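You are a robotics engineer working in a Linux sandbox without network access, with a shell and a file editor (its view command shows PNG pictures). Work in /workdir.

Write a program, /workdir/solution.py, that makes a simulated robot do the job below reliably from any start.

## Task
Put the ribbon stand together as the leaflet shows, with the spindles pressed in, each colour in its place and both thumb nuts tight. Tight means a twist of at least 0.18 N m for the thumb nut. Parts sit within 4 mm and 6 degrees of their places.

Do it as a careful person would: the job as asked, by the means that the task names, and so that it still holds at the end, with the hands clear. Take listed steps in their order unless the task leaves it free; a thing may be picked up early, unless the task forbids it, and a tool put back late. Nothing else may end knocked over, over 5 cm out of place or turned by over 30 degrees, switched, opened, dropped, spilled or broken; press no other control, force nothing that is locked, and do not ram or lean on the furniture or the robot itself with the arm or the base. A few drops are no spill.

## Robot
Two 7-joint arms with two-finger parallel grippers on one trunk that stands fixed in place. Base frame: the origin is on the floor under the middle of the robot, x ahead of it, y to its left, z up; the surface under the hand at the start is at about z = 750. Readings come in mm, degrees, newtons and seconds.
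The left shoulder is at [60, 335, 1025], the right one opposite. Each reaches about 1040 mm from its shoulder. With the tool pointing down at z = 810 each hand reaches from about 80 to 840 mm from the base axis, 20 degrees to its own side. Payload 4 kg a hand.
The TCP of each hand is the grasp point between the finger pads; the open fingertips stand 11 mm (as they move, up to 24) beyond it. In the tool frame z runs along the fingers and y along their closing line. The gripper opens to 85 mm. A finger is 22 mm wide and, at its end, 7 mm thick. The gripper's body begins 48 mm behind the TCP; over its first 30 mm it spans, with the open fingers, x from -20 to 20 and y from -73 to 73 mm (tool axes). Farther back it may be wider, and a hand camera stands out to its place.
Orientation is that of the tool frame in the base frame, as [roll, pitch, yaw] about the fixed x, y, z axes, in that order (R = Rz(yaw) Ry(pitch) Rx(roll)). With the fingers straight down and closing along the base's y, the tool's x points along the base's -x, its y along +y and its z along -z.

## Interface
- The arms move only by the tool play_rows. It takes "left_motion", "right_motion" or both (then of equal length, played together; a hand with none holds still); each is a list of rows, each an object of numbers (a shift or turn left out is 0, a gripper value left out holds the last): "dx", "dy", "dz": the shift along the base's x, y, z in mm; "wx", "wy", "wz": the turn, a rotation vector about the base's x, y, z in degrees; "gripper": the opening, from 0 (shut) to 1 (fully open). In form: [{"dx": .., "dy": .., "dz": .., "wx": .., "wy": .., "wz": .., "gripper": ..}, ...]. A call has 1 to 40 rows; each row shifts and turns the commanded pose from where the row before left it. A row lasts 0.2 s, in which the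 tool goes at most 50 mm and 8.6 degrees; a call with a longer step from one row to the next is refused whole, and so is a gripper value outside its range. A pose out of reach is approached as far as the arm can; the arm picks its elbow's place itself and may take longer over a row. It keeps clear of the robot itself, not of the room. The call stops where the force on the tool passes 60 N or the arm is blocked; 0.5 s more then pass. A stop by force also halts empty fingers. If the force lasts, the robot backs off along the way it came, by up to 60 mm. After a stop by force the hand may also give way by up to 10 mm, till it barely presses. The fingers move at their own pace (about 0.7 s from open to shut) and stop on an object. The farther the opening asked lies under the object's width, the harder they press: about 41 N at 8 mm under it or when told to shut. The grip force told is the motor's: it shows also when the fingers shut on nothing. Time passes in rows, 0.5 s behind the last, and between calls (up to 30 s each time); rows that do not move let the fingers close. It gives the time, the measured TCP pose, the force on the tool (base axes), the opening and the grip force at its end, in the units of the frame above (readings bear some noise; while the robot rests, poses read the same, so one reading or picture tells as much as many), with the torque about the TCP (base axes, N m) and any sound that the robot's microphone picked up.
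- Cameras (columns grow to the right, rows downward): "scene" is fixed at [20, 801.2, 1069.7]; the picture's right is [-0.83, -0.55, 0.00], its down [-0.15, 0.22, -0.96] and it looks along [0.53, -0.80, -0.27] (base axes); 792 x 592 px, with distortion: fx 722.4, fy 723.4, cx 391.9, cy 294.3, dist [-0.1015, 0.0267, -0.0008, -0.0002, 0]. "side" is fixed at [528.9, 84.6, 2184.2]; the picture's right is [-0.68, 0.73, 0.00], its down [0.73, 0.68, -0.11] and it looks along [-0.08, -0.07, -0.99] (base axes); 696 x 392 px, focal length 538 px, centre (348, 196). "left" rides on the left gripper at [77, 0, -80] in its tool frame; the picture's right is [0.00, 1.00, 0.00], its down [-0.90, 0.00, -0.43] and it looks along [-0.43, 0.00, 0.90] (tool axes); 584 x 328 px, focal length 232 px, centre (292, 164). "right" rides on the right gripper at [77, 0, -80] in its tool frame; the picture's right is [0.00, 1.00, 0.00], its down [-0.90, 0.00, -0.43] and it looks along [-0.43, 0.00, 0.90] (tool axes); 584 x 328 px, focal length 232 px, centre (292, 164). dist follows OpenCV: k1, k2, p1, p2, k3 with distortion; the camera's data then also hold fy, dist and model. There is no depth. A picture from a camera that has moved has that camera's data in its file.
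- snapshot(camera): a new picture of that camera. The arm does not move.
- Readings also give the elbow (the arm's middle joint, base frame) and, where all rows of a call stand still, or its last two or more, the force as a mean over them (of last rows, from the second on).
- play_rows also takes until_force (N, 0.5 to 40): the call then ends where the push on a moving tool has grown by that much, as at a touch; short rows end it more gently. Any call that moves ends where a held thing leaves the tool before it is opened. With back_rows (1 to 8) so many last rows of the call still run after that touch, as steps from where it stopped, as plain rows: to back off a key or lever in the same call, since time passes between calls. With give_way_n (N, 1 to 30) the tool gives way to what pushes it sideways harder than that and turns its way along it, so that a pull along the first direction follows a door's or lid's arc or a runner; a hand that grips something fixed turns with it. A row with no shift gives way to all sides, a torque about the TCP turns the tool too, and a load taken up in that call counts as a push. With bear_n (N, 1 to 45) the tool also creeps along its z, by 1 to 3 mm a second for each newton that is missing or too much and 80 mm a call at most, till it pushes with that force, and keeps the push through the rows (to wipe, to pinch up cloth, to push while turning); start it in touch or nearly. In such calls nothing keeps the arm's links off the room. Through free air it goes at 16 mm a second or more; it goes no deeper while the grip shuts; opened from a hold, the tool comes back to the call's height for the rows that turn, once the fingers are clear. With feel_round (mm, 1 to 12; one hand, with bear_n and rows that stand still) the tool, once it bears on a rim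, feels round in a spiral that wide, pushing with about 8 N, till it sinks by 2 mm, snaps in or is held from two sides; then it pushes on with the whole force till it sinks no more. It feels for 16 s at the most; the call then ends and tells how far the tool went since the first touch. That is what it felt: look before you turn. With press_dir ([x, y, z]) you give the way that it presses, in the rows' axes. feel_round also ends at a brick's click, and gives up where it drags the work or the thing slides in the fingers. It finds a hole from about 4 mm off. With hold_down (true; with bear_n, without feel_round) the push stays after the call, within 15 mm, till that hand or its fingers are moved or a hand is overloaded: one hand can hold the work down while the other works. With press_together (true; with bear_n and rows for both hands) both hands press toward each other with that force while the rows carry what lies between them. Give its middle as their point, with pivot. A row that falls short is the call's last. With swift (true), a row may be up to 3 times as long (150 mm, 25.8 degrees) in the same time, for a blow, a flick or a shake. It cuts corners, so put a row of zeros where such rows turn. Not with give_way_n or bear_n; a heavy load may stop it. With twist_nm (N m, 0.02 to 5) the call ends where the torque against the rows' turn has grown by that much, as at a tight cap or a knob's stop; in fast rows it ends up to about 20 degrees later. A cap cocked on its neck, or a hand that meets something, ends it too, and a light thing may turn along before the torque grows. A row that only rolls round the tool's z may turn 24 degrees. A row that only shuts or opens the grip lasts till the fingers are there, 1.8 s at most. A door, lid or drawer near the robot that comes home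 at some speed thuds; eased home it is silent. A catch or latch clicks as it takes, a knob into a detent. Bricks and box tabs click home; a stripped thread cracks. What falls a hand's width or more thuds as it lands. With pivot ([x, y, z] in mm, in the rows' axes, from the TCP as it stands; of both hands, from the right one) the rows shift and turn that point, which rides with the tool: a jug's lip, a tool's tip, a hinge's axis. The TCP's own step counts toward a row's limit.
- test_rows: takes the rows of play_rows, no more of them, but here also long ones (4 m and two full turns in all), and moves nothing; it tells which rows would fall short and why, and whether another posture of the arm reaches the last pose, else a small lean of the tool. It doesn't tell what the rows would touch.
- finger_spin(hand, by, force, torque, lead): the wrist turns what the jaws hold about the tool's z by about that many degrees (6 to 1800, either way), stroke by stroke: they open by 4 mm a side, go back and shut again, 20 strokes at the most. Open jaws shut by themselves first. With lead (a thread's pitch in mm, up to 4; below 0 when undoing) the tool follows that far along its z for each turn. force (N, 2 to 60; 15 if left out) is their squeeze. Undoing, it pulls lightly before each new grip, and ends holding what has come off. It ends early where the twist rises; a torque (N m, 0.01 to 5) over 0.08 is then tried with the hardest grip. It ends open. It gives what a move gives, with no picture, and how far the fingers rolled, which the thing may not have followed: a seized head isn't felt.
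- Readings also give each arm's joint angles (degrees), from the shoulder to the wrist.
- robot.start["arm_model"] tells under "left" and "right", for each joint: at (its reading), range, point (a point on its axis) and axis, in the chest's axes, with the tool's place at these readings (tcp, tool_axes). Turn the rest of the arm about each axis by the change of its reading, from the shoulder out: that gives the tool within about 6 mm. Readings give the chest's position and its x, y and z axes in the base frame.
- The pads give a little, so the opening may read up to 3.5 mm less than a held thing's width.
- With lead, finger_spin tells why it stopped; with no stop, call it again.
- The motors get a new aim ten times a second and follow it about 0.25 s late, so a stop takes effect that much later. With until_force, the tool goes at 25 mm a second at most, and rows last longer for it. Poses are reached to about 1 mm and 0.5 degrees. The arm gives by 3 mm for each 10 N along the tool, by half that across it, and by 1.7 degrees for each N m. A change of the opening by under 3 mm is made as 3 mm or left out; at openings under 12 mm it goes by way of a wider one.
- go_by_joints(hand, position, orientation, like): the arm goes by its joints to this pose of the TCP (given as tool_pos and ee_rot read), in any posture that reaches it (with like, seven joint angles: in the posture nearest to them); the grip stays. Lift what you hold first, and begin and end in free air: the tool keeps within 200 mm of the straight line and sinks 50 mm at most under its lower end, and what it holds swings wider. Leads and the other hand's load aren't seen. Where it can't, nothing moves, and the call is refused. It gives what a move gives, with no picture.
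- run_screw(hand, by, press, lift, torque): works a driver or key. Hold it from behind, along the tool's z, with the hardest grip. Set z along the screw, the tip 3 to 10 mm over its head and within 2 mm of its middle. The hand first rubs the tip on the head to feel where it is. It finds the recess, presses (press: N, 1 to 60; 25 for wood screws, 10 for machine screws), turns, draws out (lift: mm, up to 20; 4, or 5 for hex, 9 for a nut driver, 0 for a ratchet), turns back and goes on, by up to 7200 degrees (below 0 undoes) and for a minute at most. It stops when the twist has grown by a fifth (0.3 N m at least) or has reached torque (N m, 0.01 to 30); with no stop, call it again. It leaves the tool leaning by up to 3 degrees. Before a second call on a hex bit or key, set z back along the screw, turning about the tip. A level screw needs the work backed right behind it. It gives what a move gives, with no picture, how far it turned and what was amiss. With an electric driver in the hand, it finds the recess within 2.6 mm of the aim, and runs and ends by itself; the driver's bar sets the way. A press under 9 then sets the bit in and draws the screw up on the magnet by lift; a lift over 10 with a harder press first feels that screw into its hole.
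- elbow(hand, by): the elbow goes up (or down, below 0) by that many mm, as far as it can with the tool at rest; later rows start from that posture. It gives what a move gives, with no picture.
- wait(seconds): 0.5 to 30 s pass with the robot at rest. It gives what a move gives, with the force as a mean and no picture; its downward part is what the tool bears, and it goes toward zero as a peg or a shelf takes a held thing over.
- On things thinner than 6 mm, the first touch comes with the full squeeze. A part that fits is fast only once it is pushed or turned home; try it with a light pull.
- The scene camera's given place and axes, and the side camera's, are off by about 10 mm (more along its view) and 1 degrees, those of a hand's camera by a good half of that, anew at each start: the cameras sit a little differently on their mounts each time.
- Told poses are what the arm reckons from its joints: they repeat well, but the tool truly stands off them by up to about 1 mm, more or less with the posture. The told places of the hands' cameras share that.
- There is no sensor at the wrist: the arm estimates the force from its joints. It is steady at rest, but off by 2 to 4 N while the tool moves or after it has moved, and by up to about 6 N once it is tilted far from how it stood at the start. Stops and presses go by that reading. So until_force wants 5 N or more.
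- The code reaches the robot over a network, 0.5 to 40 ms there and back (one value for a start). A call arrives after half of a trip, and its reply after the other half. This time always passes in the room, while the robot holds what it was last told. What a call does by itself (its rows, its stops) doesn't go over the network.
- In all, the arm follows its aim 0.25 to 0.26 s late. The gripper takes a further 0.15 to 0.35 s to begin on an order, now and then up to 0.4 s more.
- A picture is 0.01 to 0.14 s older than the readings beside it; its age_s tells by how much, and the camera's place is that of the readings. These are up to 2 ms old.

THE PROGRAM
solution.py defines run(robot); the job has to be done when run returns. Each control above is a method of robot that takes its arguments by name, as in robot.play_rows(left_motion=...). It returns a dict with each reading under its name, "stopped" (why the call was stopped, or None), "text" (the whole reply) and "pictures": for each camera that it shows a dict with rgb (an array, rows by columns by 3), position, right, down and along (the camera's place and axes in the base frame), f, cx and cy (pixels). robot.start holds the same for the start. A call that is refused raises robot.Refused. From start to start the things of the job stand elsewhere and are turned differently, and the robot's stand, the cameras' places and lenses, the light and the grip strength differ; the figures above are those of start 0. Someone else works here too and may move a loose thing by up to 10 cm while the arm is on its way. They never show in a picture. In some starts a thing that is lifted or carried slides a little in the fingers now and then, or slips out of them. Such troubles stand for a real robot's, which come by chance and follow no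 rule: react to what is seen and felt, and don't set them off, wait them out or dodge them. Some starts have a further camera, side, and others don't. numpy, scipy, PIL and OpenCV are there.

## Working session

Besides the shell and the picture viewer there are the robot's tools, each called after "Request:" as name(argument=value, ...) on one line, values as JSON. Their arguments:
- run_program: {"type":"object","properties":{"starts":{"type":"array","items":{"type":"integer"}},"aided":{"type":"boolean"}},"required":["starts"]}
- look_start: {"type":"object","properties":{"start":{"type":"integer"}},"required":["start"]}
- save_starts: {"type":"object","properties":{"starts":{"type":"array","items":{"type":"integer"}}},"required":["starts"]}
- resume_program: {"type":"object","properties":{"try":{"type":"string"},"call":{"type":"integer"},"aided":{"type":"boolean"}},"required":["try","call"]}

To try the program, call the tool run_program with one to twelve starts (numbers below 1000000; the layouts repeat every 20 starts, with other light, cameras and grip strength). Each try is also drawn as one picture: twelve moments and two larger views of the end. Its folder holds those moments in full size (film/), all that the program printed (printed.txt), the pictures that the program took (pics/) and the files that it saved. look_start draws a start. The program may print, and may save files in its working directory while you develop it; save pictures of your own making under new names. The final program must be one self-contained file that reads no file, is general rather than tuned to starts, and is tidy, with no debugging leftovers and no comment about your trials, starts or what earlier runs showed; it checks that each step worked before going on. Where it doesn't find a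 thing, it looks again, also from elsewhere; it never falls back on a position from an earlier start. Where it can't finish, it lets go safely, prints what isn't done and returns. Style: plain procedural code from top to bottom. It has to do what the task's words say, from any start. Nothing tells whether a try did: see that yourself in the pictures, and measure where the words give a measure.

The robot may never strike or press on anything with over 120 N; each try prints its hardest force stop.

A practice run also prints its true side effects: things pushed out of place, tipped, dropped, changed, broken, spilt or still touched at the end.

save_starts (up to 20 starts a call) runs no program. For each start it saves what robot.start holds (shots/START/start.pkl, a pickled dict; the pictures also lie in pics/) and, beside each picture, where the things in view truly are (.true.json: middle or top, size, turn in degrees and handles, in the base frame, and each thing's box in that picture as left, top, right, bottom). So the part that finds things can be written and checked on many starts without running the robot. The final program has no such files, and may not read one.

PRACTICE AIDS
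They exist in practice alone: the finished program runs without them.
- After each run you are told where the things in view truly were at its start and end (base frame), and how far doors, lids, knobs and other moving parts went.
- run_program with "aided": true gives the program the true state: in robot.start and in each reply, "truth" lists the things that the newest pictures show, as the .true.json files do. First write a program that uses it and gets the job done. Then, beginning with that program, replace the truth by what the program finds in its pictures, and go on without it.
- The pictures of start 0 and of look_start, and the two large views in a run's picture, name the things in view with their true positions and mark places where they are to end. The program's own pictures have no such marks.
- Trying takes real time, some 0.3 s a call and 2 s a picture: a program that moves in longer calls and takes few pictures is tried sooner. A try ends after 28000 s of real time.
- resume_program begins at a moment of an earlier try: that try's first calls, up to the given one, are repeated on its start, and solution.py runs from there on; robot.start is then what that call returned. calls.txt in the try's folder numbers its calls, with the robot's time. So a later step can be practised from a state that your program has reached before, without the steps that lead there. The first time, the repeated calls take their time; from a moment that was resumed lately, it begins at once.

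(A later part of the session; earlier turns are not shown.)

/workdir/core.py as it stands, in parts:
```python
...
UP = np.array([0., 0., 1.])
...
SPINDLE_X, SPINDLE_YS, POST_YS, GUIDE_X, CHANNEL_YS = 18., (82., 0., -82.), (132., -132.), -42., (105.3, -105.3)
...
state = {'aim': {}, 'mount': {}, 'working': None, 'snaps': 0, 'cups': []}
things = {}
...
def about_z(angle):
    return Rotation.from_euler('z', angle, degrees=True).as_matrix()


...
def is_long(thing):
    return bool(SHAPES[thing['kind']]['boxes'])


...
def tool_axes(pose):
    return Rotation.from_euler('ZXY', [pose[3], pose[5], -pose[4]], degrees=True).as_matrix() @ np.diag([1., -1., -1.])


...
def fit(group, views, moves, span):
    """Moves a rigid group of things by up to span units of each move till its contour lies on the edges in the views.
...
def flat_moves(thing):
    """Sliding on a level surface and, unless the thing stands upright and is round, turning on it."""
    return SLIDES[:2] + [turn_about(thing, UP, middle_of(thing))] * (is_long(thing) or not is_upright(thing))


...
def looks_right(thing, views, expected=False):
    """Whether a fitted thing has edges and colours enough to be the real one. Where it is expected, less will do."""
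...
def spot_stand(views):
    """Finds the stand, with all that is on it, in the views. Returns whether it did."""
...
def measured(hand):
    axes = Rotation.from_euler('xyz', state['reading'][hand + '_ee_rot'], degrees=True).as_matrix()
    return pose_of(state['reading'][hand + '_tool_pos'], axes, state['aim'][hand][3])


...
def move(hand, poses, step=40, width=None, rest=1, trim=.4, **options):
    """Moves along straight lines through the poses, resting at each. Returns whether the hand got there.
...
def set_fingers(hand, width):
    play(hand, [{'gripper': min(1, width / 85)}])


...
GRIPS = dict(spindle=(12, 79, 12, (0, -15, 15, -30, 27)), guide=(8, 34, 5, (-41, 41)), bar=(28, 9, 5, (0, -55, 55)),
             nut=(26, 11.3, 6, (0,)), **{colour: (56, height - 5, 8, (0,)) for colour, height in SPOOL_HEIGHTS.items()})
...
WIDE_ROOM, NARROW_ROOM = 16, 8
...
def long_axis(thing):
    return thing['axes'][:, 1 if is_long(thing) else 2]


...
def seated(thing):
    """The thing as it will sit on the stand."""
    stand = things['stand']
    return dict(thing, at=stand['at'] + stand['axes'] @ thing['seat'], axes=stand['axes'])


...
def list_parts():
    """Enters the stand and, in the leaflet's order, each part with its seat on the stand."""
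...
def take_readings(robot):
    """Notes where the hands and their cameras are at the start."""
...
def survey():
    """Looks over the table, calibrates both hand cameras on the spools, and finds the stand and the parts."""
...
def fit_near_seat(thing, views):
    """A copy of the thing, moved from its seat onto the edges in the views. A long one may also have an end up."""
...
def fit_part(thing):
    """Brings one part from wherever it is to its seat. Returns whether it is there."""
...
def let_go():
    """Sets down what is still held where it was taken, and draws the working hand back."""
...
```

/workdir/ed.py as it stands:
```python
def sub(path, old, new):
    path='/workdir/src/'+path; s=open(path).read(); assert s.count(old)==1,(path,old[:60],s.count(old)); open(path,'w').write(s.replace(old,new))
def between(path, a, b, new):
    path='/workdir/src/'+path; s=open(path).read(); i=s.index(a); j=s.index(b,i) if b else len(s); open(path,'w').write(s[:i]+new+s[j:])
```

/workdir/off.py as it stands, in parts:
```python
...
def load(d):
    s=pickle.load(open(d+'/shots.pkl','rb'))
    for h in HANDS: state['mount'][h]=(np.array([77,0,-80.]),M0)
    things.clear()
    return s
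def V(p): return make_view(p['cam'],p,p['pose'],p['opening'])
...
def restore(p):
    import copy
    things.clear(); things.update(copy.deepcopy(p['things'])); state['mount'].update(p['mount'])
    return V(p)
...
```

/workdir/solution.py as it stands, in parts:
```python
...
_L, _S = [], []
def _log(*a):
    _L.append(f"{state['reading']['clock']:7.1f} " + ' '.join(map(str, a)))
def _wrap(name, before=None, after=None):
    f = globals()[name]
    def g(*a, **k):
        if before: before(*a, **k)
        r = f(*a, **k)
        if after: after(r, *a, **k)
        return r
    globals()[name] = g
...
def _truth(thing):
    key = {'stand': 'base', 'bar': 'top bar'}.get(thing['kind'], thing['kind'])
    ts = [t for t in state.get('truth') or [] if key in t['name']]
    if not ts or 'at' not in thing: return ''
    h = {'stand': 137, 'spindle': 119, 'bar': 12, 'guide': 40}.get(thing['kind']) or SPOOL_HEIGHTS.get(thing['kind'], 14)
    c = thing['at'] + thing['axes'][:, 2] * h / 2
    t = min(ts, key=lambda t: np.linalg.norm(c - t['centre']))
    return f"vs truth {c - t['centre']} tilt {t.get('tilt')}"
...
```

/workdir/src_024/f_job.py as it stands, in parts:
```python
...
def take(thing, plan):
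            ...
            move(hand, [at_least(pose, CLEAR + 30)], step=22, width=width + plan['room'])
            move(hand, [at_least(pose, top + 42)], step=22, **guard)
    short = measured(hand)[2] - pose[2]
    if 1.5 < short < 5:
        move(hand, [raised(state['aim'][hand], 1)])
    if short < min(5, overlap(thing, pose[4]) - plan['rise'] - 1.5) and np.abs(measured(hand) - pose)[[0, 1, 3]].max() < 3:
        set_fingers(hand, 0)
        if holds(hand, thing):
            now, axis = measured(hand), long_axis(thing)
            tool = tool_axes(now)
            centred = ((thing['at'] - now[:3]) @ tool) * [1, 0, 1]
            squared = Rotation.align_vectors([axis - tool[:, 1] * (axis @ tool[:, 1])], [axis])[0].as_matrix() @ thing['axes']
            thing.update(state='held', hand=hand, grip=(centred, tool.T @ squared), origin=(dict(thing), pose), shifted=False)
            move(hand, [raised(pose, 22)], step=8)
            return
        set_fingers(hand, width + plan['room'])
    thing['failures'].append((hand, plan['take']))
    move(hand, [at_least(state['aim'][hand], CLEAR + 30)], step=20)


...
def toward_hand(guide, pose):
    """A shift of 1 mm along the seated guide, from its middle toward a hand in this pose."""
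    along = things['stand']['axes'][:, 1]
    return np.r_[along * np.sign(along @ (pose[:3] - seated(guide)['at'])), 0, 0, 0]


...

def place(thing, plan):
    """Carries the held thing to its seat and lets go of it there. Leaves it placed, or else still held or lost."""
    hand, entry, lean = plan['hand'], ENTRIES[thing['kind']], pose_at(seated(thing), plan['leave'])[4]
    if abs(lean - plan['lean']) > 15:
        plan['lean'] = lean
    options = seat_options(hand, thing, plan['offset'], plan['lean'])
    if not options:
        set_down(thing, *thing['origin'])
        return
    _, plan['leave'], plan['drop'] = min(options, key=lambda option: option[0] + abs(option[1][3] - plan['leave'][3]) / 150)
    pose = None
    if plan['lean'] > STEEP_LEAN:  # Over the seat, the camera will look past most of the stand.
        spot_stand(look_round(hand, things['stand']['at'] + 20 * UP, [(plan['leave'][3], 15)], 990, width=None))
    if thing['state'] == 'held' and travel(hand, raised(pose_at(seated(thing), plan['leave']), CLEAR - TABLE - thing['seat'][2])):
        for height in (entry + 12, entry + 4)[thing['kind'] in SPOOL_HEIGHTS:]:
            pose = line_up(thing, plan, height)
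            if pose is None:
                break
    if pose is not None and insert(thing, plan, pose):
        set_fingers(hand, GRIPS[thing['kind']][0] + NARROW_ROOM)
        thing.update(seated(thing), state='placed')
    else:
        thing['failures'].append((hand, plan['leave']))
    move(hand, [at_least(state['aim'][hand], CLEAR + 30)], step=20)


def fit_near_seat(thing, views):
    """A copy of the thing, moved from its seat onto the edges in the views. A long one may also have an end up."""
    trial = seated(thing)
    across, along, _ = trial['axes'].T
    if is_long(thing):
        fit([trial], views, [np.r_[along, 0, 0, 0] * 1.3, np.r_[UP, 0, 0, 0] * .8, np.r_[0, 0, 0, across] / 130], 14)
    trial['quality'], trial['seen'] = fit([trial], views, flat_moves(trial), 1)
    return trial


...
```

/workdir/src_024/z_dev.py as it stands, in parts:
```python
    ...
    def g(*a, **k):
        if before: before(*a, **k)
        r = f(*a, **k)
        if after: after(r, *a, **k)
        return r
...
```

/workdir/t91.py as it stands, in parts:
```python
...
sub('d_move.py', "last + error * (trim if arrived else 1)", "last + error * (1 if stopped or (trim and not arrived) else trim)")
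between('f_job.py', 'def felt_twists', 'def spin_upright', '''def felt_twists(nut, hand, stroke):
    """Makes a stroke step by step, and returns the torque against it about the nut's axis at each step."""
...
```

View /workdir/v/chan.png

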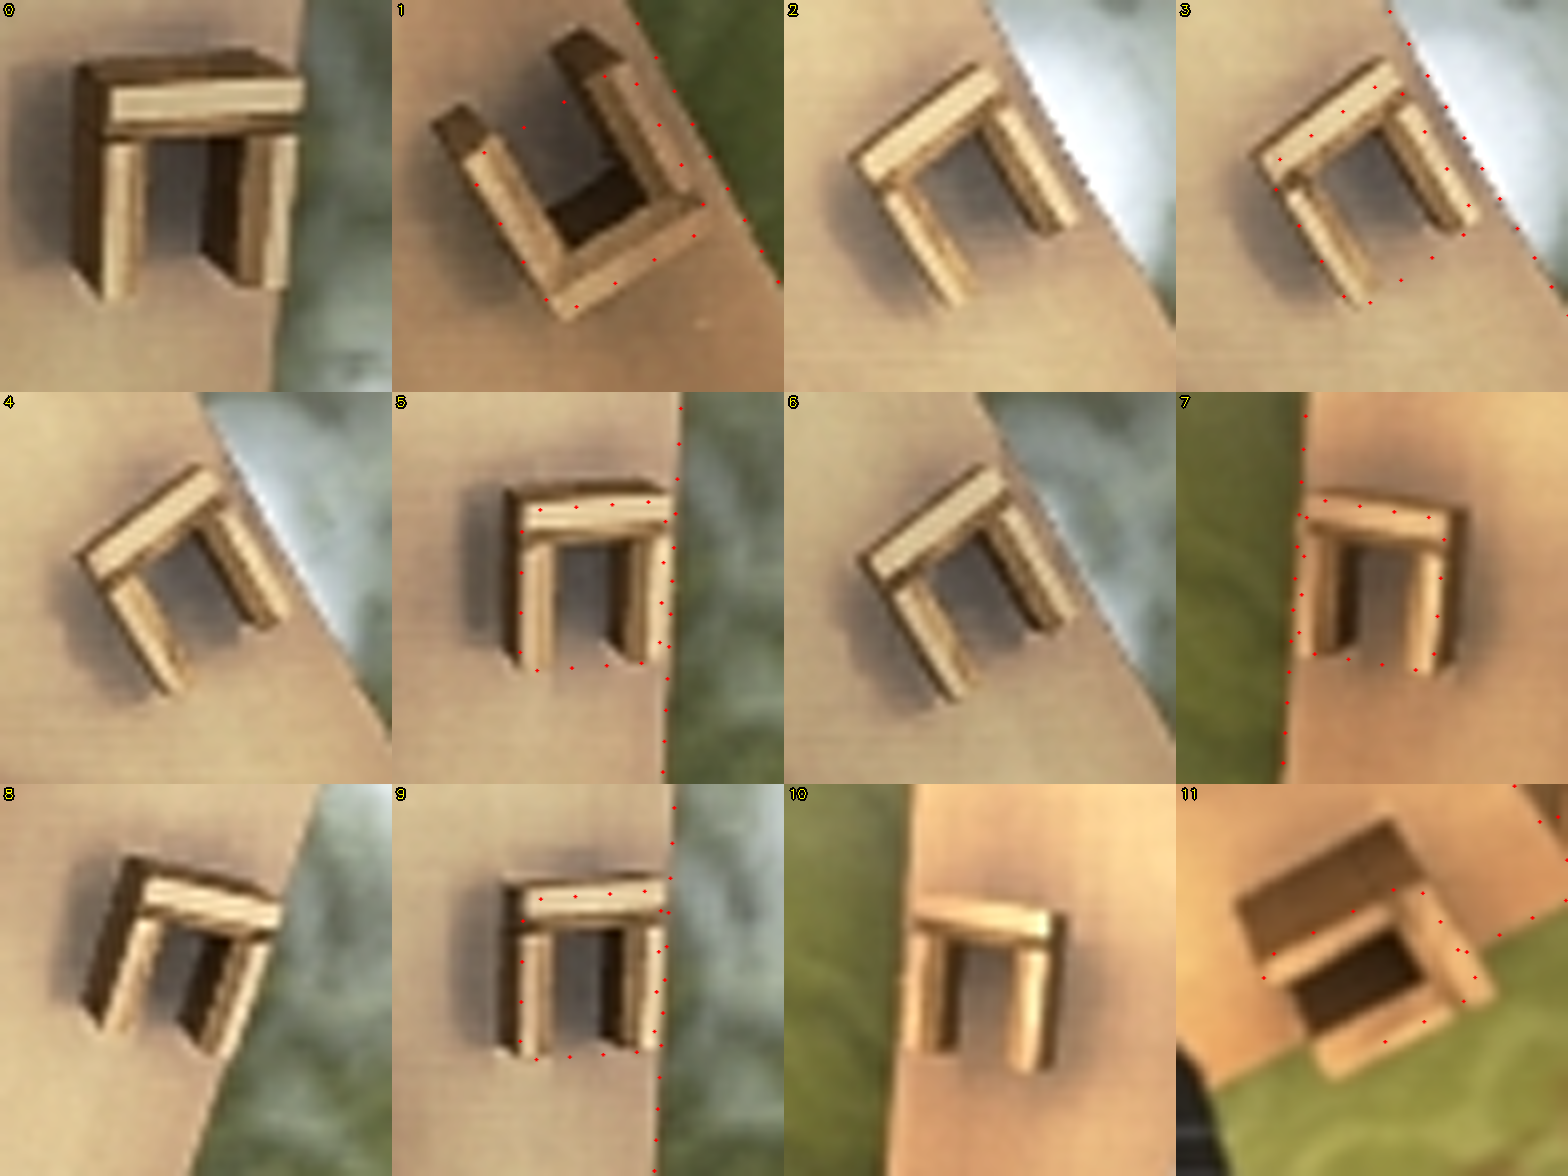

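```bash
cd /workdir && cat ed.py && python3 - <<'EOF'
from ed import *
sub('f_job.py', """            now, axis = measured(hand), long_axis(thing)
            tool = tool_axes(now)
            centred = ((thing['at'] - now[:3]) @ tool) * [1, 0, 1]
            squared = Rotation.align_vectors([axis - tool[:, 1] * (axis @ tool[:, 1])], [axis])[0].as_matrix() @ thing['axes']
""", """            tool = tool_axes(measured(hand))
            centred = ((thing['at'] - measured(hand)[:3]) @ tool) * [1, 0, 1]
            pinched = thing['axes'] @ (tool[:, 1] @ thing['axes'] * [1, not is_long(thing), 0])
            squared = Rotation.align_vectors([tool[:, 1]], [pinched])[0].as_matrix() @ thing['axes']
""")
sub('f_job.py', """def place(thing, plan):
""", """def coax_guide(guide, hand):
    \"\"\"Pinches the guide twice more, turned a little each way about its nearer end, so that the other end drops in too.\"\"\"
    pose = state['aim'][hand]
    end = guide['at'] + toward_hand(guide, pose)[:3] * CHANNEL_YS[0]
    for turn in (.8, -.8):
        move(hand, [np.r_[end + about_z(turn) @ (pose[:3] - end), pose[3:] + [turn, 0, 0]]], trim=0)
        set_fingers(hand, 0)
        set_fingers(hand, GRIPS['guide'][0] + NARROW_ROOM)


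def place(thing, plan):
""")
sub('f_job.py', """        thing.update(seated(thing), state='placed')
    else:
""", """        thing.update(seated(thing), state='placed')
        if thing['kind'] == 'guide':
            coax_guide(thing, hand)
    else:
""")
sub('f_job.py', """    trial['quality'], trial['seen'] = fit([trial], views, flat_moves(trial), 1)
    return trial
""", """    if thing['kind'] == 'guide':  # With an end on its channel's wall, it also tips sideways.
        fit([trial], views, [SLIDE_ACROSS], 4)
    trial['quality'], trial['seen'] = fit([trial], views, flat_moves(trial), 1)
    return trial
""")
EOF
cat > t99.py <<'EOF'
from off import *
import glob
def rel(t):
    st=things['stand']; s=seated(things['guide'])
    d=(t['at']-s['at'])@st['axes']; r=Rotation.from_matrix(st['axes'].T@t['axes']).as_rotvec(degrees=True)
    return f"d {d} rot {r} q{t['quality']:.2f} n{t['seen']}"
def near(thing, views):
    trial = seated(thing)
    across, along, _ = trial['axes'].T
    lifts = [np.r_[along, 0, 0, 0] * 1.3, np.r_[UP, 0, 0, 0] * .8, np.r_[0, 0, 0, across] / 130]
    fit([trial], views, lifts, 14)
    tips = [np.r_[across, 0, 0, 0], np.r_[0, 0, 0, UP] / 110, np.r_[0, 0, 0, along] / 40]
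    fit([trial], views, tips, 4)
    fit([trial], views, lifts + tips, 0)
    trial['quality'], trial['seen'] = fit([trial], views, flat_moves(trial), 1)
    return trial
def go(S,idx):
    restore(S[idx[-1]]); g=things['guide']
    views=[V(S[i]) for i in idx]
    g.update(seated(g),state='loose'); spot_stand(views[-1:]); g.update(seated(g),state='lost')
    t=near(g,views); return rel(t)+f" {looks_right(t,views,True)} |d|{np.linalg.norm(t['at']-g['at']):.1f}"
S=load('runs/026_start165')
for idx in ([74],[74,75],[74,75,76],[105],[105,106],[105,106,107],[109],[109,110],[109,110,111]): print(idx,go(S,idx))
for d in sorted(glob.glob('runs/02[046]_start*')):
    if d.endswith('165'): continue
    S=load(d)
    i=[i for i,p in enumerate(S) if p['things']['guide']['state']=='placed'][0]-1
    print(d[5:],i,S[i]['tag'],go(S,[i]))
EOF
./build.sh; python3 t99.py
```

```text
def sub(path, old, new):
    path='/workdir/src/'+path; s=open(path).read(); assert s.count(old)==1,(path,old[:60],s.count(old)); open(path,'w').write(s.replace(old,new))
def between(path, a, b, new):
    path='/workdir/src/'+path; s=open(path).read(); i=s.index(a); j=s.index(b,i) if b else len(s); open(path,'w').write(s[:i]+new+s[j:])
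[74] d [-0.73 -0.18  6.81] rot [2.67 2.58 0.24] q0.76 n231 True |d|6.8
[74, 75] d [-1.3   0.29  7.28] rot [3.63 3.42 0.86] q0.67 n513 True |d|7.4
[74, 75, 76] d [-1.88 -0.15  7.38] rot [3.7  3.79 0.87] q0.65 n812 True |d|7.6
[105] d [-0.9  -0.13  6.55] rot [2.72 2.94 0.48] q0.73 n226 True |d|6.6
[105, 106] d [-1.16 -0.14  6.12] rot [3.34 3.42 0.7 ] q0.74 n518 True |d|6.2
[105, 106, 107] d [-1.61  0.1   6.12] rot [3.48 3.56 0.8 ] q0.68 n808 True |d|6.3
[109] d [-0.91 -0.01  7.48] rot [3.63 3.02 0.95] q0.70 n245 True |d|7.5
[109, 110] d [-1.23  0.24  7.51] rot [3.78 3.69 1.02] q0.66 n522 True |d|7.6
[109, 110, 111] d [-1.23  0.18  7.75] rot [3.85 4.01 1.  ] q0.59 n807 True |d|7.9
020_start120 71 look_round d [ 0.87 -0.09 -0.95] rot [-0.43 -0.35 -0.24] q0.79 n213 True |d|1.3
020_start121 74 look_round d [ 0.93 -0.04 -0.51] rot [ 0.19 -0.71  0.16] q0.71 n195 True |d|1.1
020_start122 71 look_round d [ 0.42 -0.41 -1.34] rot [-0.24  0.08 -0.17] q0.78 n187 True |d|1.5
020_start124 71 look_round d [ 1.46  0.68 -0.46] rot [ 0.11 -0.91 -0.05] q0.72 n215 True |d|1.7
020_start125 77 look_round d [ 0.78 -0.5  -0.3 ] rot [ 0.06 -0.65  0.01] q0.80 n238 True |d|1.0
020_start126 71 look_round d [ 0.25 -0.68 -1.96] rot [-0.29  0.37 -0.31] q0.76 n216 True |d|2.1
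020_start127 71 look_round d [ 0.33 -0.06 -1.58] rot [-0.36  0.17 -0.12] q0.81 n201 True |d|1.6
020_start128 73 look_round d [ 0.32 -0.86 -1.09] rot [-0.08  0.18 -0.28] q0.80 n215 True |d|1.4
020_start129 71 look_round d [ 0.48 -0.7  -1.09] rot [-0.11  0.04 -0.15] q0.81 n212 True |d|1.4
020_start131 73 look_round d [ 0.17  0.19 -1.18] rot [-0.26  0.09  0.36] q0.73 n163 True |d|1.2
020_start133 72 look_round d [ 1.61 -0.18 -0.69] rot [-0.17 -0.64 -0.14] q0.71 n236 True |d|1.8
020_start136 71 look_round d [ 0.04 -0.94 -1.96] rot [-0.49  0.18 -0.14] q0.74 n219 True |d|2.2
024_start141 71 look_round d [ 1.13  0.24 -0.3 ] rot [ 0.25 -0.83  0.06] q0.74 n211 True |d|1.2
024_start143 71 look_round d [ 0.82 -0.95 -0.75] rot [-0.19 -0.11 -0.31] q0.79 n199 True |d|1.5
024_start150 71 look_round d [ 0.7  -0.78 -0.09] rot [ 0.13 -0.98 -0.12] q0.80 n271 True |d|1.1
024_start151 71 look_round d [ 0.25  0.14 -0.33] rot [-0.39 -0.1  -0.13] q0.83 n217 True |d|0.4
024_start152 71 look_round d [ 0.44 -0.73 -1.64] rot [-0.36  0.62 -0.45] q0.82 n180 True |d|1.9
024_start153 79 look_round d [ 0.35  0.63 -0.35] rot [0.44 0.08 0.02] q0.66 n176 True |d|0.8
024_start154 71 look_round d [ 0.79 -0.73 -0.87] rot [-0.38 -0.37 -0.08] q0.75 n218 True |d|1.4
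024_start155 74 look_round d [ 0.73 -0.87 -0.95] rot [-0.2   0.03 -0.21] q0.77 n199 True |d|1.5
024_start156 71 look_round d [ 0.92 -0.65 -2.  ] rot [-0.01  0.04 -0.06] q0.72 n194 True |d|2.3
024_start157 80 look_round d [ 0.48 -0.37 -1.3 ] rot [0.18 0.2  0.02] q0.80 n184 True |d|1.4
024_start158 71 look_round d [ 0.69 -0.41 -1.43] rot [-0.39  0.23 -0.2 ] q0.76 n204 True |d|1.6
024_start159 77 look_round d [ 0.28 -0.84 -2.34] rot [-0.17  0.35 -0.01] q0.79 n182 True |d|2.5
026_start160 73 look_round d [ 1.12 -0.9  -0.38] rot [-0.11 -0.74 -0.15] q0.80 n242 True |d|1.5
026_start161 71 look_round d [ 0.31 -0.09 -1.33] rot [-0.26  0.35 -0.27] q0.81 n177 True |d|1.4
026_start162 71 look_round d [ 0.55 -0.74 -0.53] rot [-0.46 -0.69 -0.35] q0.75 n237 True |d|1.1
026_start163 73 look_round d [ 0.49 -0.75 -0.7 ] rot [-0.31 -0.29 -0.07] q0.75 n215 True |d|1.1
026_start164 71 look_round d [ 0.98  0.23 -1.27] rot [ 0.24 -0.    0.17] q0.74 n228 True |d|1.6
026_start166 71 look_round d [ 1.09 -0.06 -0.31] rot [-0.09 -0.72 -0.17] q0.81 n218 True |d|1.1
026_start167 71 look_round d [ 0.85 -0.26 -0.65] rot [-0.1  -0.08 -0.06] q0.79 n216 True |d|1.1
026_start168 71 look_round d [ 0.53 -0.64 -1.2 ] rot [-0.05 -0.06 -0.11] q0.77 n198 True |d|1.5
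026_start169 71 look_round d [ 0.16 -0.53 -0.86] rot [-0.47 -0.2  -0.38] q0.79 n218 True |d|1.0
026_start170 73 look_round d [-0.05 -0.27 -1.47] rot [-0.3  -0.07 -0.22] q0.77 n212 True |d|1.5
026_start174 71 look_round d [ 0.76 -0.79 -0.18] rot [-0.25 -0.87 -0.15] q0.76 n246 True |d|1.1
```

```bash
cd /workdir && python3 - <<'EOF'
from ed import *
between('f_job.py', "def fit_near_seat", "def seen_seated", '''def fit_near_seat(thing, views):
    """A copy of the thing, moved from its seat onto the edges in the views. A long one may also have an end up."""
    trial = seated(thing)
    across, along, _ = trial['axes'].T
    lifts = [np.r_[along, 0, 0, 0] * 1.3, np.r_[UP, 0, 0, 0] * .8, np.r_[0, 0, 0, across] / 130]
    tips = [np.r_[across, 0, 0, 0], np.r_[0, 0, 0, UP] / 110, np.r_[0, 0, 0, along] / 40]
    if is_long(thing):
        fit([trial], views, lifts, 14)
    if thing['kind'] == 'guide':  # With an end on its channel's wall, it also tips sideways.
        fit([trial], views, tips, 4)
        fit([trial], views, lifts + tips, 0)
    trial['quality'], trial['seen'] = fit([trial], views, flat_moves(trial), 1)
    return trial


''')
EOF
cat > exp_guide.py <<'EOF'

# ---- experiment: guide with induced errors
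_ERR = [None]
_pose_at = pose_at
def pose_at(goal, near):
    pose = _pose_at(goal, near)
    if _ERR[0] is not None and goal['kind'] == 'guide':
        end = goal['at'] + toward_hand(goal, pose)[:3] * 105
        pose = np.r_[end + about_z(_ERR[0]) @ (pose[:3] - end), pose[3:] + [_ERR[0], 0, 0]]
    return pose
_wrap('insert', after=lambda r, *a: (_ERR.__setitem__(0, None), _log('INSERT', r)))
_coax = coax_guide
_ON = [True]
def coax_guide(g, h):
    if _ON[0]: _coax(g, h)
    _ON[0] = True
def _run(robot):
    parts = list_parts(); take_readings(robot)
    if not survey(): print('survey failed'); return
    out = []
    for e, on in ((0, True), (1., True), (-1., True), (1.3, True), (-1.3, True), (1., False), (-1., False)):
        t = things['guide']; _ERR[0] = e; _ON[0] = on; n0 = len(_L)
        _log('TRIAL', e, on)
        if t['state'] == 'placed': t.update(state='loose', failures=[])
        ok = fit_part(t)
        out.append(f"{e}{'' if on else 'x'}:{'ok' if ok else 'FAIL'}/{sum('INSERT' in l for l in _L[n0:])}/{_truth(t)[9:].split(' tilt')[0].split()[-1]}")
        if not ok: break
    let_go()
    print(' | '.join(out))
EOF
./build.sh dev && cat exp_guide.py >> solution.py && python3 -c "import solution" && awk 'length>132' core.py; grep -n "long_axis" core.py
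```

```text
1049:def long_axis(thing):
1057:    return yaw + wrapped(2 * (heading(long_axis(thing)) - yaw)) / 2
```

Request:
run_program(starts=[220,221,224,225,231,232,233,239], aided=true)

```text
start 220: the program ran to its end; ended at 411 s after 295 calls; force stops 0; side effects: none; picture: runs/027_start220/film.png
truly, at the start (base frame, mm): ribbon stand base middle [515.0, 0.0, 818.0], turned -90.0 degrees; white ribbon spool middle [462.0, 359.0, 775.0], turned -90.0 degrees; red ribbon spool middle [380.0, -403.0, 764.0], turned -90.0 degrees; pink ribbon spool middle [380.0, 403.0, 764.0], turned -90.0 degrees; yellow ribbon spool middle [484.0, -402.0, 768.0], turned 109.0 degrees; green ribbon spool middle [380.0, 227.0, 768.0], turned -90.0 degrees; purple ribbon spool middle [380.0, -227.0, 768.0], turned -90.0 degrees; black ribbon spool middle [380.0, 315.0, 764.0], turned -90.0 degrees; orange ribbon spool middle [462.0, -271.0, 764.0], turned -90.0 degrees; blue ribbon spool middle [380.0, -315.0, 764.0], turned -90.0 degrees; brown ribbon spool middle [462.0, 271.0, 764.0], turned -90.0 degrees; ribbon guide middle [538.0, -315.0, 774.0], turned -90.0 degrees; top bar middle [362.0, -10.0, 756.0], turned -92.0 degrees; spindle middle [530.0, 405.0, 813.0], turned -90.0 degrees; spindle middle [530.0, 350.0, 813.0], turned -90.0 degrees; spindle middle [530.0, 295.0, 813.0], turned -90.0 degrees
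truly, at the end (base frame, mm): ribbon stand base middle [515.0, 0.0, 818.0], turned -90.0 degrees; white ribbon spool middle [462.0, 359.0, 775.0], turned -90.0 degrees; red ribbon spool middle [380.0, -403.0, 764.0], turned -90.0 degrees; pink ribbon spool middle [380.0, 403.0, 764.0], turned -90.0 degrees; yellow ribbon spool middle [484.0, -402.0, 768.0], turned 109.0 degrees; green ribbon spool middle [380.0, 227.0, 768.0], turned -90.0 degrees; purple ribbon spool middle [380.0, -227.0, 768.0], turned -90.0 degrees; black ribbon spool middle [380.0, 315.0, 764.0], turned -90.0 degrees; orange ribbon spool middle [462.0, -271.0, 764.0], turned -90.0 degrees; blue ribbon spool middle [380.0, -315.0, 764.0], turned -90.0 degrees; brown ribbon spool middle [462.0, 271.0, 764.0], turned -90.0 degrees; ribbon guide middle [473.0, 1.0, 791.0], turned -90.0 degrees; top bar middle [362.0, -10.0, 756.0], turned -92.0 degrees; spindle middle [530.0, 405.0, 813.0], turned -90.0 degrees; spindle middle [530.0, 350.0, 813.0], turned -90.0 degrees; spindle middle [530.0, 295.0, 813.0], turned -90.0 degrees
0:ok/1/-0.5] | 1.0:ok/1/-0.5] | -1.0:ok/1/-0.5] | 1.3:ok/1/-0.5] | -1.3:ok/1/-0.5] | 1.0x:ok/2/-0.5] | -1.0x:ok/2/-0.5]
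clock 410.8 pictures 61

start 221: the program ran to its end; ended at 422 s after 317 calls; force stops 0; side effects: none; picture: runs/027_start221/film.png
truly, at the start (base frame, mm): ribbon stand base middle [562.0, 48.0, 818.0], turned -164.0 degrees; white ribbon spool middle [462.0, 409.0, 775.0], turned -90.0 degrees; red ribbon spool middle [375.0, -345.0, 764.0], turned -90.0 degrees; pink ribbon spool middle [380.0, 453.0, 764.0], turned -90.0 degrees; yellow ribbon spool middle [457.0, -300.0, 768.0], turned -90.0 degrees; green ribbon spool middle [380.0, 277.0, 768.0], turned -90.0 degrees; purple ribbon spool middle [374.0, -169.0, 768.0], turned -90.0 degrees; black ribbon spool middle [380.0, 365.0, 764.0], turned -90.0 degrees; orange ribbon spool middle [456.0, -212.0, 764.0], turned -90.0 degrees; blue ribbon spool middle [375.0, -257.0, 764.0], turned -90.0 degrees; brown ribbon spool middle [462.0, 321.0, 764.0], turned -90.0 degrees; ribbon guide middle [533.0, -256.0, 774.0], turned -90.0 degrees; top bar middle [375.0, 50.0, 756.0], turned -90.0 degrees; spindle middle [530.0, 455.0, 813.0], turned -90.0 degrees; spindle middle [530.0, 400.0, 813.0], turned -90.0 degrees; spindle middle [530.0, 345.0, 813.0], turned -90.0 degrees
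truly, at the end (base frame, mm): ribbon stand base middle [562.0, 48.0, 818.0], turned -164.0 degrees; white ribbon spool middle [462.0, 409.0, 775.0], turned -90.0 degrees; red ribbon spool middle [375.0, -345.0, 764.0], turned -90.0 degrees; pink ribbon spool middle [380.0, 453.0, 764.0], turned -90.0 degrees; yellow ribbon spool middle [457.0, -300.0, 768.0], turned -90.0 degrees; green ribbon spool middle [380.0, 277.0, 768.0], turned -90.0 degrees; purple ribbon spool middle [374.0, -169.0, 768.0], turned -90.0 degrees; black ribbon spool middle [380.0, 365.0, 764.0], turned -90.0 degrees; orange ribbon spool middle [456.0, -212.0, 764.0], turned -90.0 degrees; blue ribbon spool middle [375.0, -257.0, 764.0], turned -90.0 degrees; brown ribbon spool middle [462.0, 321.0, 764.0], turned -90.0 degrees; ribbon guide middle [550.0, 88.0, 791.0], turned -164.0 degrees; top bar middle [375.0, 50.0, 756.0], turned -90.0 degrees; spindle middle [530.0, 455.0, 813.0], turned -90.0 degrees; spindle middle [530.0, 400.0, 813.0], turned -90.0 degrees; spindle middle [530.0, 345.0, 813.0], turned -90.0 degrees
0:ok/1/-0.5] | 1.0:ok/1/-0.5] | -1.0:ok/1/-0.5] | 1.3:ok/2/-0.5] | -1.3:ok/1/-0.5] | 1.0x:ok/2/-0.5] | -1.0x:ok/2/-0.5]
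clock 421.7 pictures 68

start 224: the program ran to its end; ended at 600 s after 358 calls; force stops 0; side effects: none; picture: runs/027_start224/film.png
truly, at the start (base frame, mm): ribbon stand base middle [542.0, 127.0, 818.0], turned 1.0 degrees; white ribbon spool middle [419.0, 556.0, 775.0], turned 63.0 degrees; red ribbon spool middle [330.0, -253.0, 764.0], turned -90.0 degrees; pink ribbon spool middle [339.0, 559.0, 764.0], turned -92.0 degrees; yellow ribbon spool middle [430.0, -249.0, 768.0], turned -45.0 degrees; green ribbon spool middle [333.0, 383.0, 768.0], turned -92.0 degrees; purple ribbon spool middle [330.0, -77.0, 768.0], turned -90.0 degrees; black ribbon spool middle [336.0, 471.0, 764.0], turned -92.0 degrees; orange ribbon spool middle [412.0, -121.0, 764.0], turned -90.0 degrees; blue ribbon spool middle [330.0, -165.0, 764.0], turned -90.0 degrees; brown ribbon spool middle [416.0, 424.0, 764.0], turned -92.0 degrees; ribbon guide middle [488.0, -165.0, 774.0], turned -90.0 degrees; top bar middle [321.0, 137.0, 756.0], turned -84.0 degrees; spindle middle [489.0, 555.0, 813.0], turned -92.0 degrees; spindle middle [487.0, 500.0, 813.0], turned -92.0 degrees; spindle middle [485.0, 445.0, 813.0], turned -92.0 degrees
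truly, at the end (base frame, mm): ribbon stand base middle [542.0, 127.0, 818.0], turned 1.0 degrees; white ribbon spool middle [419.0, 556.0, 775.0], turned 63.0 degrees; red ribbon spool middle [330.0, -253.0, 764.0], turned -90.0 degrees; pink ribbon spool middle [339.0, 559.0, 764.0], turned -92.0 degrees; yellow ribbon spool middle [430.0, -249.0, 768.0], turned -45.0 degrees; green ribbon spool middle [333.0, 383.0, 768.0], turned -92.0 degrees; purple ribbon spool middle [330.0, -77.0, 768.0], turned -90.0 degrees; black ribbon spool middle [336.0, 471.0, 764.0], turned -92.0 degrees; orange ribbon spool middle [412.0, -121.0, 764.0], turned -90.0 degrees; blue ribbon spool middle [330.0, -165.0, 764.0], turned -90.0 degrees; brown ribbon spool middle [416.0, 424.0, 764.0], turned -92.0 degrees; ribbon guide middle [515.0, 83.0, 799.0], turned 1.0 degrees; top bar middle [321.0, 137.0, 756.0], turned -84.0 degrees; spindle middle [489.0, 555.0, 813.0], turned -92.0 degrees; spindle middle [487.0, 500.0, 813.0], turned -92.0 degrees; spindle middle [485.0, 445.0, 813.0], turned -92.0 degrees
0:ok/1/-0.5] | 1.0:ok/1/-0.5] | -1.0:ok/1/-0.5] | 1.3:ok/0/-0.5] | -1.3:FAIL/4/-8.5]
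clock 599.7 pictures 113

start 225: the program ran to its end; ended at 699 s after 444 calls; force stops 0; side effects: none; picture: runs/027_start225/film.png
truly, at the start (base frame, mm): ribbon stand base middle [515.0, 0.0, 818.0], turned -90.0 degrees; white ribbon spool middle [468.0, 364.0, 775.0], turned -90.0 degrees; red ribbon spool middle [380.0, -403.0, 764.0], turned -90.0 degrees; pink ribbon spool middle [386.0, 408.0, 764.0], turned -90.0 degrees; yellow ribbon spool middle [454.0, -372.0, 768.0], turned 100.0 degrees; green ribbon spool middle [386.0, 232.0, 768.0], turned -90.0 degrees; purple ribbon spool middle [380.0, -227.0, 768.0], turned -90.0 degrees; black ribbon spool middle [386.0, 320.0, 764.0], turned -90.0 degrees; orange ribbon spool middle [462.0, -271.0, 764.0], turned -90.0 degrees; blue ribbon spool middle [380.0, -315.0, 764.0], turned -90.0 degrees; brown ribbon spool middle [468.0, 276.0, 764.0], turned -90.0 degrees; ribbon guide middle [538.0, -315.0, 774.0], turned -90.0 degrees; top bar middle [362.0, -16.0, 756.0], turned -94.0 degrees; spindle middle [536.0, 410.0, 813.0], turned -90.0 degrees; spindle middle [536.0, 355.0, 813.0], turned -90.0 degrees; spindle middle [536.0, 300.0, 813.0], turned -90.0 degrees
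truly, at the end (base frame, mm): ribbon stand base middle [515.0, 0.0, 818.0], turned -90.0 degrees; white ribbon spool middle [468.0, 364.0, 775.0], turned -90.0 degrees; red ribbon spool middle [380.0, -403.0, 764.0], turned -90.0 degrees; pink ribbon spool middle [386.0, 408.0, 764.0], turned -90.0 degrees; yellow ribbon spool middle [454.0, -372.0, 768.0], turned 100.0 degrees; green ribbon spool middle [386.0, 232.0, 768.0], turned -90.0 degrees; purple ribbon spool middle [380.0, -227.0, 768.0], turned -90.0 degrees; black ribbon spool middle [386.0, 320.0, 764.0], turned -90.0 degrees; orange ribbon spool middle [462.0, -271.0, 764.0], turned -90.0 degrees; blue ribbon spool middle [380.0, -315.0, 764.0], turned -90.0 degrees; brown ribbon spool middle [468.0, 276.0, 764.0], turned -90.0 degrees; ribbon guide middle [473.0, -1.0, 791.0], turned -90.0 degrees; top bar middle [362.0, -16.0, 756.0], turned -94.0 degrees; spindle middle [536.0, 410.0, 813.0], turned -90.0 degrees; spindle middle [536.0, 355.0, 813.0], turned -90.0 degrees; spindle middle [536.0, 300.0, 813.0], turned -90.0 degrees
0:ok/1/-0.5] | 1.0:ok/1/-0.5] | -1.0:ok/1/-0.5] | 1.3:ok/1/-0.5] | -1.3:ok/2/-0.5] | 1.0x:ok/2/-0.5] | -1.0x:ok/2/-0.5]
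clock 699.1 pictures 123

start 231: the program ran to its end; ended at 603 s after 410 calls; force stops 0; side effects: none; picture: runs/027_start231/film.png
truly, at the start (base frame, mm): ribbon stand base middle [678.0, 13.0, 818.0], turned -177.0 degrees; white ribbon spool middle [562.0, 359.0, 775.0], turned -90.0 degrees; red ribbon spool middle [480.0, -403.0, 764.0], turned -90.0 degrees; pink ribbon spool middle [480.0, 403.0, 764.0], turned -90.0 degrees; yellow ribbon spool middle [562.0, -359.0, 768.0], turned -90.0 degrees; green ribbon spool middle [480.0, 227.0, 768.0], turned -90.0 degrees; purple ribbon spool middle [480.0, -227.0, 768.0], turned -90.0 degrees; black ribbon spool middle [480.0, 315.0, 764.0], turned -90.0 degrees; orange ribbon spool middle [562.0, -271.0, 764.0], turned -90.0 degrees; blue ribbon spool middle [480.0, -315.0, 764.0], turned -90.0 degrees; brown ribbon spool middle [562.0, 271.0, 764.0], turned -90.0 degrees; ribbon guide middle [638.0, -315.0, 774.0], turned -90.0 degrees; top bar middle [461.0, 5.0, 756.0], turned -91.0 degrees; spindle middle [630.0, 405.0, 813.0], turned -90.0 degrees; spindle middle [630.0, 350.0, 813.0], turned -90.0 degrees; spindle middle [630.0, 295.0, 813.0], turned -90.0 degrees
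truly, at the end (base frame, mm): ribbon stand base middle [678.0, 13.0, 818.0], turned -177.0 degrees; white ribbon spool middle [562.0, 359.0, 775.0], turned -90.0 degrees; red ribbon spool middle [480.0, -403.0, 764.0], turned -90.0 degrees; pink ribbon spool middle [480.0, 403.0, 764.0], turned -90.0 degrees; yellow ribbon spool middle [562.0, -359.0, 768.0], turned -90.0 degrees; green ribbon spool middle [480.0, 227.0, 768.0], turned -90.0 degrees; purple ribbon spool middle [480.0, -227.0, 768.0], turned -90.0 degrees; black ribbon spool middle [480.0, 315.0, 764.0], turned -90.0 degrees; orange ribbon spool middle [562.0, -271.0, 764.0], turned -90.0 degrees; blue ribbon spool middle [480.0, -315.0, 764.0], turned -90.0 degrees; brown ribbon spool middle [562.0, 271.0, 764.0], turned -90.0 degrees; ribbon guide middle [676.0, 55.0, 791.0], turned -177.0 degrees; top bar middle [461.0, 5.0, 756.0], turned -91.0 degrees; spindle middle [630.0, 405.0, 813.0], turned -90.0 degrees; spindle middle [630.0, 350.0, 813.0], turned -90.0 degrees; spindle middle [630.0, 295.0, 813.0], turned -90.0 degrees
0:ok/1/-0.1] | 1.0:ok/1/-0.1] | -1.0:ok/1/-0.1] | 1.3:ok/2/-0.1] | -1.3:ok/2/-0.1] | 1.0x:ok/2/-0.1] | -1.0x:ok/1/-0.1]
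clock 602.8 pictures 110

start 232: the program ran to its end; ended at 402 s after 276 calls; force stops 0; side effects: none; picture: runs/027_start232/film.png
truly, at the start (base frame, mm): ribbon stand base middle [665.0, 150.0, 818.0], turned -90.0 degrees; white ribbon spool middle [612.0, 509.0, 775.0], turned -90.0 degrees; red ribbon spool middle [525.0, -261.0, 764.0], turned -90.0 degrees; pink ribbon spool middle [530.0, 553.0, 764.0], turned -90.0 degrees; yellow ribbon spool middle [603.0, -251.0, 768.0], turned -11.0 degrees; green ribbon spool middle [530.0, 377.0, 768.0], turned -90.0 degrees; purple ribbon spool middle [525.0, -85.0, 768.0], turned -90.0 degrees; black ribbon spool middle [539.0, 481.0, 764.0], turned -87.0 degrees; orange ribbon spool middle [607.0, -129.0, 764.0], turned -90.0 degrees; blue ribbon spool middle [525.0, -173.0, 764.0], turned -90.0 degrees; brown ribbon spool middle [612.0, 421.0, 764.0], turned -90.0 degrees; ribbon guide middle [683.0, -173.0, 774.0], turned -90.0 degrees; top bar middle [519.0, 137.0, 756.0], turned -91.0 degrees; spindle middle [680.0, 555.0, 813.0], turned -90.0 degrees; spindle middle [680.0, 500.0, 813.0], turned -90.0 degrees; spindle middle [680.0, 445.0, 813.0], turned -90.0 degrees
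truly, at the end (base frame, mm): ribbon stand base middle [665.0, 150.0, 818.0], turned -90.0 degrees; white ribbon spool middle [612.0, 509.0, 775.0], turned -90.0 degrees; red ribbon spool middle [525.0, -261.0, 764.0], turned -90.0 degrees; pink ribbon spool middle [530.0, 553.0, 764.0], turned -90.0 degrees; yellow ribbon spool middle [603.0, -251.0, 768.0], turned -11.0 degrees; green ribbon spool middle [530.0, 377.0, 768.0], turned -90.0 degrees; purple ribbon spool middle [525.0, -85.0, 768.0], turned -90.0 degrees; black ribbon spool middle [539.0, 481.0, 764.0], turned -87.0 degrees; orange ribbon spool middle [607.0, -129.0, 764.0], turned -90.0 degrees; blue ribbon spool middle [525.0, -173.0, 764.0], turned -90.0 degrees; brown ribbon spool middle [612.0, 421.0, 764.0], turned -90.0 degrees; ribbon guide middle [623.0, 150.0, 791.0], turned -90.0 degrees; top bar middle [519.0, 137.0, 756.0], turned -91.0 degrees; spindle middle [680.0, 555.0, 813.0], turned -90.0 degrees; spindle middle [680.0, 500.0, 813.0], turned -90.0 degrees; spindle middle [680.0, 445.0, 813.0], turned -90.0 degrees
0:ok/1/-0.5] | 1.0:ok/1/-0.5] | -1.0:ok/1/-0.5] | 1.3:ok/1/-0.5] | -1.3:ok/1/-0.5] | 1.0x:ok/2/-0.5] | -1.0x:ok/1/-0.5]
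clock 401.8 pictures 54

start 233: the program ran to its end; ended at 669 s after 447 calls; force stops 0; side effects: none; picture: runs/027_start233/film.png
truly, at the start (base frame, mm): ribbon stand base middle [685.0, 37.0, 818.0], turned 168.0 degrees; white ribbon spool middle [562.0, 409.0, 775.0], turned -90.0 degrees; red ribbon spool middle [480.0, -353.0, 764.0], turned -90.0 degrees; pink ribbon spool middle [480.0, 453.0, 764.0], turned -90.0 degrees; yellow ribbon spool middle [560.0, -351.0, 768.0], turned 113.0 degrees; green ribbon spool middle [480.0, 277.0, 768.0], turned -90.0 degrees; purple ribbon spool middle [480.0, -177.0, 768.0], turned -90.0 degrees; black ribbon spool middle [480.0, 365.0, 764.0], turned -90.0 degrees; orange ribbon spool middle [562.0, -221.0, 764.0], turned -90.0 degrees; blue ribbon spool middle [480.0, -265.0, 764.0], turned -90.0 degrees; brown ribbon spool middle [562.0, 321.0, 764.0], turned -90.0 degrees; ribbon guide middle [638.0, -265.0, 774.0], turned -90.0 degrees; top bar middle [463.0, 34.0, 756.0], turned -89.0 degrees; spindle middle [630.0, 455.0, 813.0], turned -90.0 degrees; spindle middle [630.0, 400.0, 813.0], turned -90.0 degrees; spindle middle [630.0, 345.0, 813.0], turned -90.0 degrees
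truly, at the end (base frame, mm): ribbon stand base middle [685.0, 37.0, 818.0], turned 168.0 degrees; white ribbon spool middle [562.0, 409.0, 775.0], turned -90.0 degrees; red ribbon spool middle [480.0, -353.0, 764.0], turned -90.0 degrees; pink ribbon spool middle [480.0, 453.0, 764.0], turned -90.0 degrees; yellow ribbon spool middle [560.0, -351.0, 768.0], turned 113.0 degrees; green ribbon spool middle [480.0, 277.0, 768.0], turned -90.0 degrees; purple ribbon spool middle [480.0, -177.0, 768.0], turned -90.0 degrees; black ribbon spool middle [480.0, 365.0, 764.0], turned -90.0 degrees; orange ribbon spool middle [562.0, -221.0, 764.0], turned -90.0 degrees; blue ribbon spool middle [480.0, -265.0, 764.0], turned -90.0 degrees; brown ribbon spool middle [562.0, 321.0, 764.0], turned -90.0 degrees; ribbon guide middle [693.0, 78.0, 791.0], turned 168.0 degrees; top bar middle [463.0, 34.0, 756.0], turned -89.0 degrees; spindle middle [630.0, 455.0, 813.0], turned -90.0 degrees; spindle middle [630.0, 400.0, 813.0], turned -90.0 degrees; spindle middle [630.0, 345.0, 813.0], turned -90.0 degrees
0:ok/1/-0.5] | 1.0:ok/1/-0.5] | -1.0:ok/2/-0.5] | 1.3:ok/1/-0.5] | -1.3:ok/2/-0.5] | 1.0x:ok/2/-0.5] | -1.0x:ok/2/-0.5]
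clock 669.0 pictures 119

start 239: the program ran to its end; ended at 424 s after 287 calls; force stops 0; side effects: none; picture: runs/027_start239/film.png
truly, at the start (base frame, mm): ribbon stand base middle [615.0, 150.0, 818.0], turned -90.0 degrees; white ribbon spool middle [575.0, 564.0, 775.0], turned -84.0 degrees; red ribbon spool middle [480.0, -253.0, 764.0], turned -90.0 degrees; pink ribbon spool middle [480.0, 553.0, 764.0], turned -90.0 degrees; yellow ribbon spool middle [572.0, -242.0, 768.0], turned 141.0 degrees; green ribbon spool middle [480.0, 377.0, 768.0], turned -90.0 degrees; purple ribbon spool middle [480.0, -77.0, 768.0], turned -90.0 degrees; black ribbon spool middle [480.0, 465.0, 764.0], turned -90.0 degrees; orange ribbon spool middle [562.0, -121.0, 764.0], turned -90.0 degrees; blue ribbon spool middle [480.0, -165.0, 764.0], turned -90.0 degrees; brown ribbon spool middle [562.0, 421.0, 764.0], turned -90.0 degrees; ribbon guide middle [638.0, -165.0, 774.0], turned -90.0 degrees; top bar middle [471.0, 147.0, 756.0], turned -86.0 degrees; spindle middle [630.0, 555.0, 813.0], turned -90.0 degrees; spindle middle [630.0, 500.0, 813.0], turned -90.0 degrees; spindle middle [630.0, 445.0, 813.0], turned -90.0 degrees
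truly, at the end (base frame, mm): ribbon stand base middle [615.0, 150.0, 818.0], turned -90.0 degrees; white ribbon spool middle [575.0, 564.0, 775.0], turned -84.0 degrees; red ribbon spool middle [480.0, -253.0, 764.0], turned -90.0 degrees; pink ribbon spool middle [480.0, 553.0, 764.0], turned -90.0 degrees; yellow ribbon spool middle [572.0, -242.0, 768.0], turned 141.0 degrees; green ribbon spool middle [480.0, 377.0, 768.0], turned -90.0 degrees; purple ribbon spool middle [480.0, -77.0, 768.0], turned -90.0 degrees; black ribbon spool middle [480.0, 465.0, 764.0], turned -90.0 degrees; orange ribbon spool middle [562.0, -121.0, 764.0], turned -90.0 degrees; blue ribbon spool middle [480.0, -165.0, 764.0], turned -90.0 degrees; brown ribbon spool middle [562.0, 421.0, 764.0], turned -90.0 degrees; ribbon guide middle [571.0, 151.0, 798.0], turned -91.0 degrees; top bar middle [471.0, 147.0, 756.0], turned -86.0 degrees; spindle middle [630.0, 555.0, 813.0], turned -90.0 degrees; spindle middle [630.0, 500.0, 813.0], turned -90.0 degrees; spindle middle [630.0, 445.0, 813.0], turned -90.0 degrees
0:ok/1/-0.5] | 1.0:ok/1/-0.5] | -1.0:ok/1/-0.5] | 1.3:ok/1/-0.5] | -1.3:ok/1/-0.5] | 1.0x:ok/1/-0.5] | -1.0x:ok/1/-7.5]
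clock 423.7 pictures 78
```

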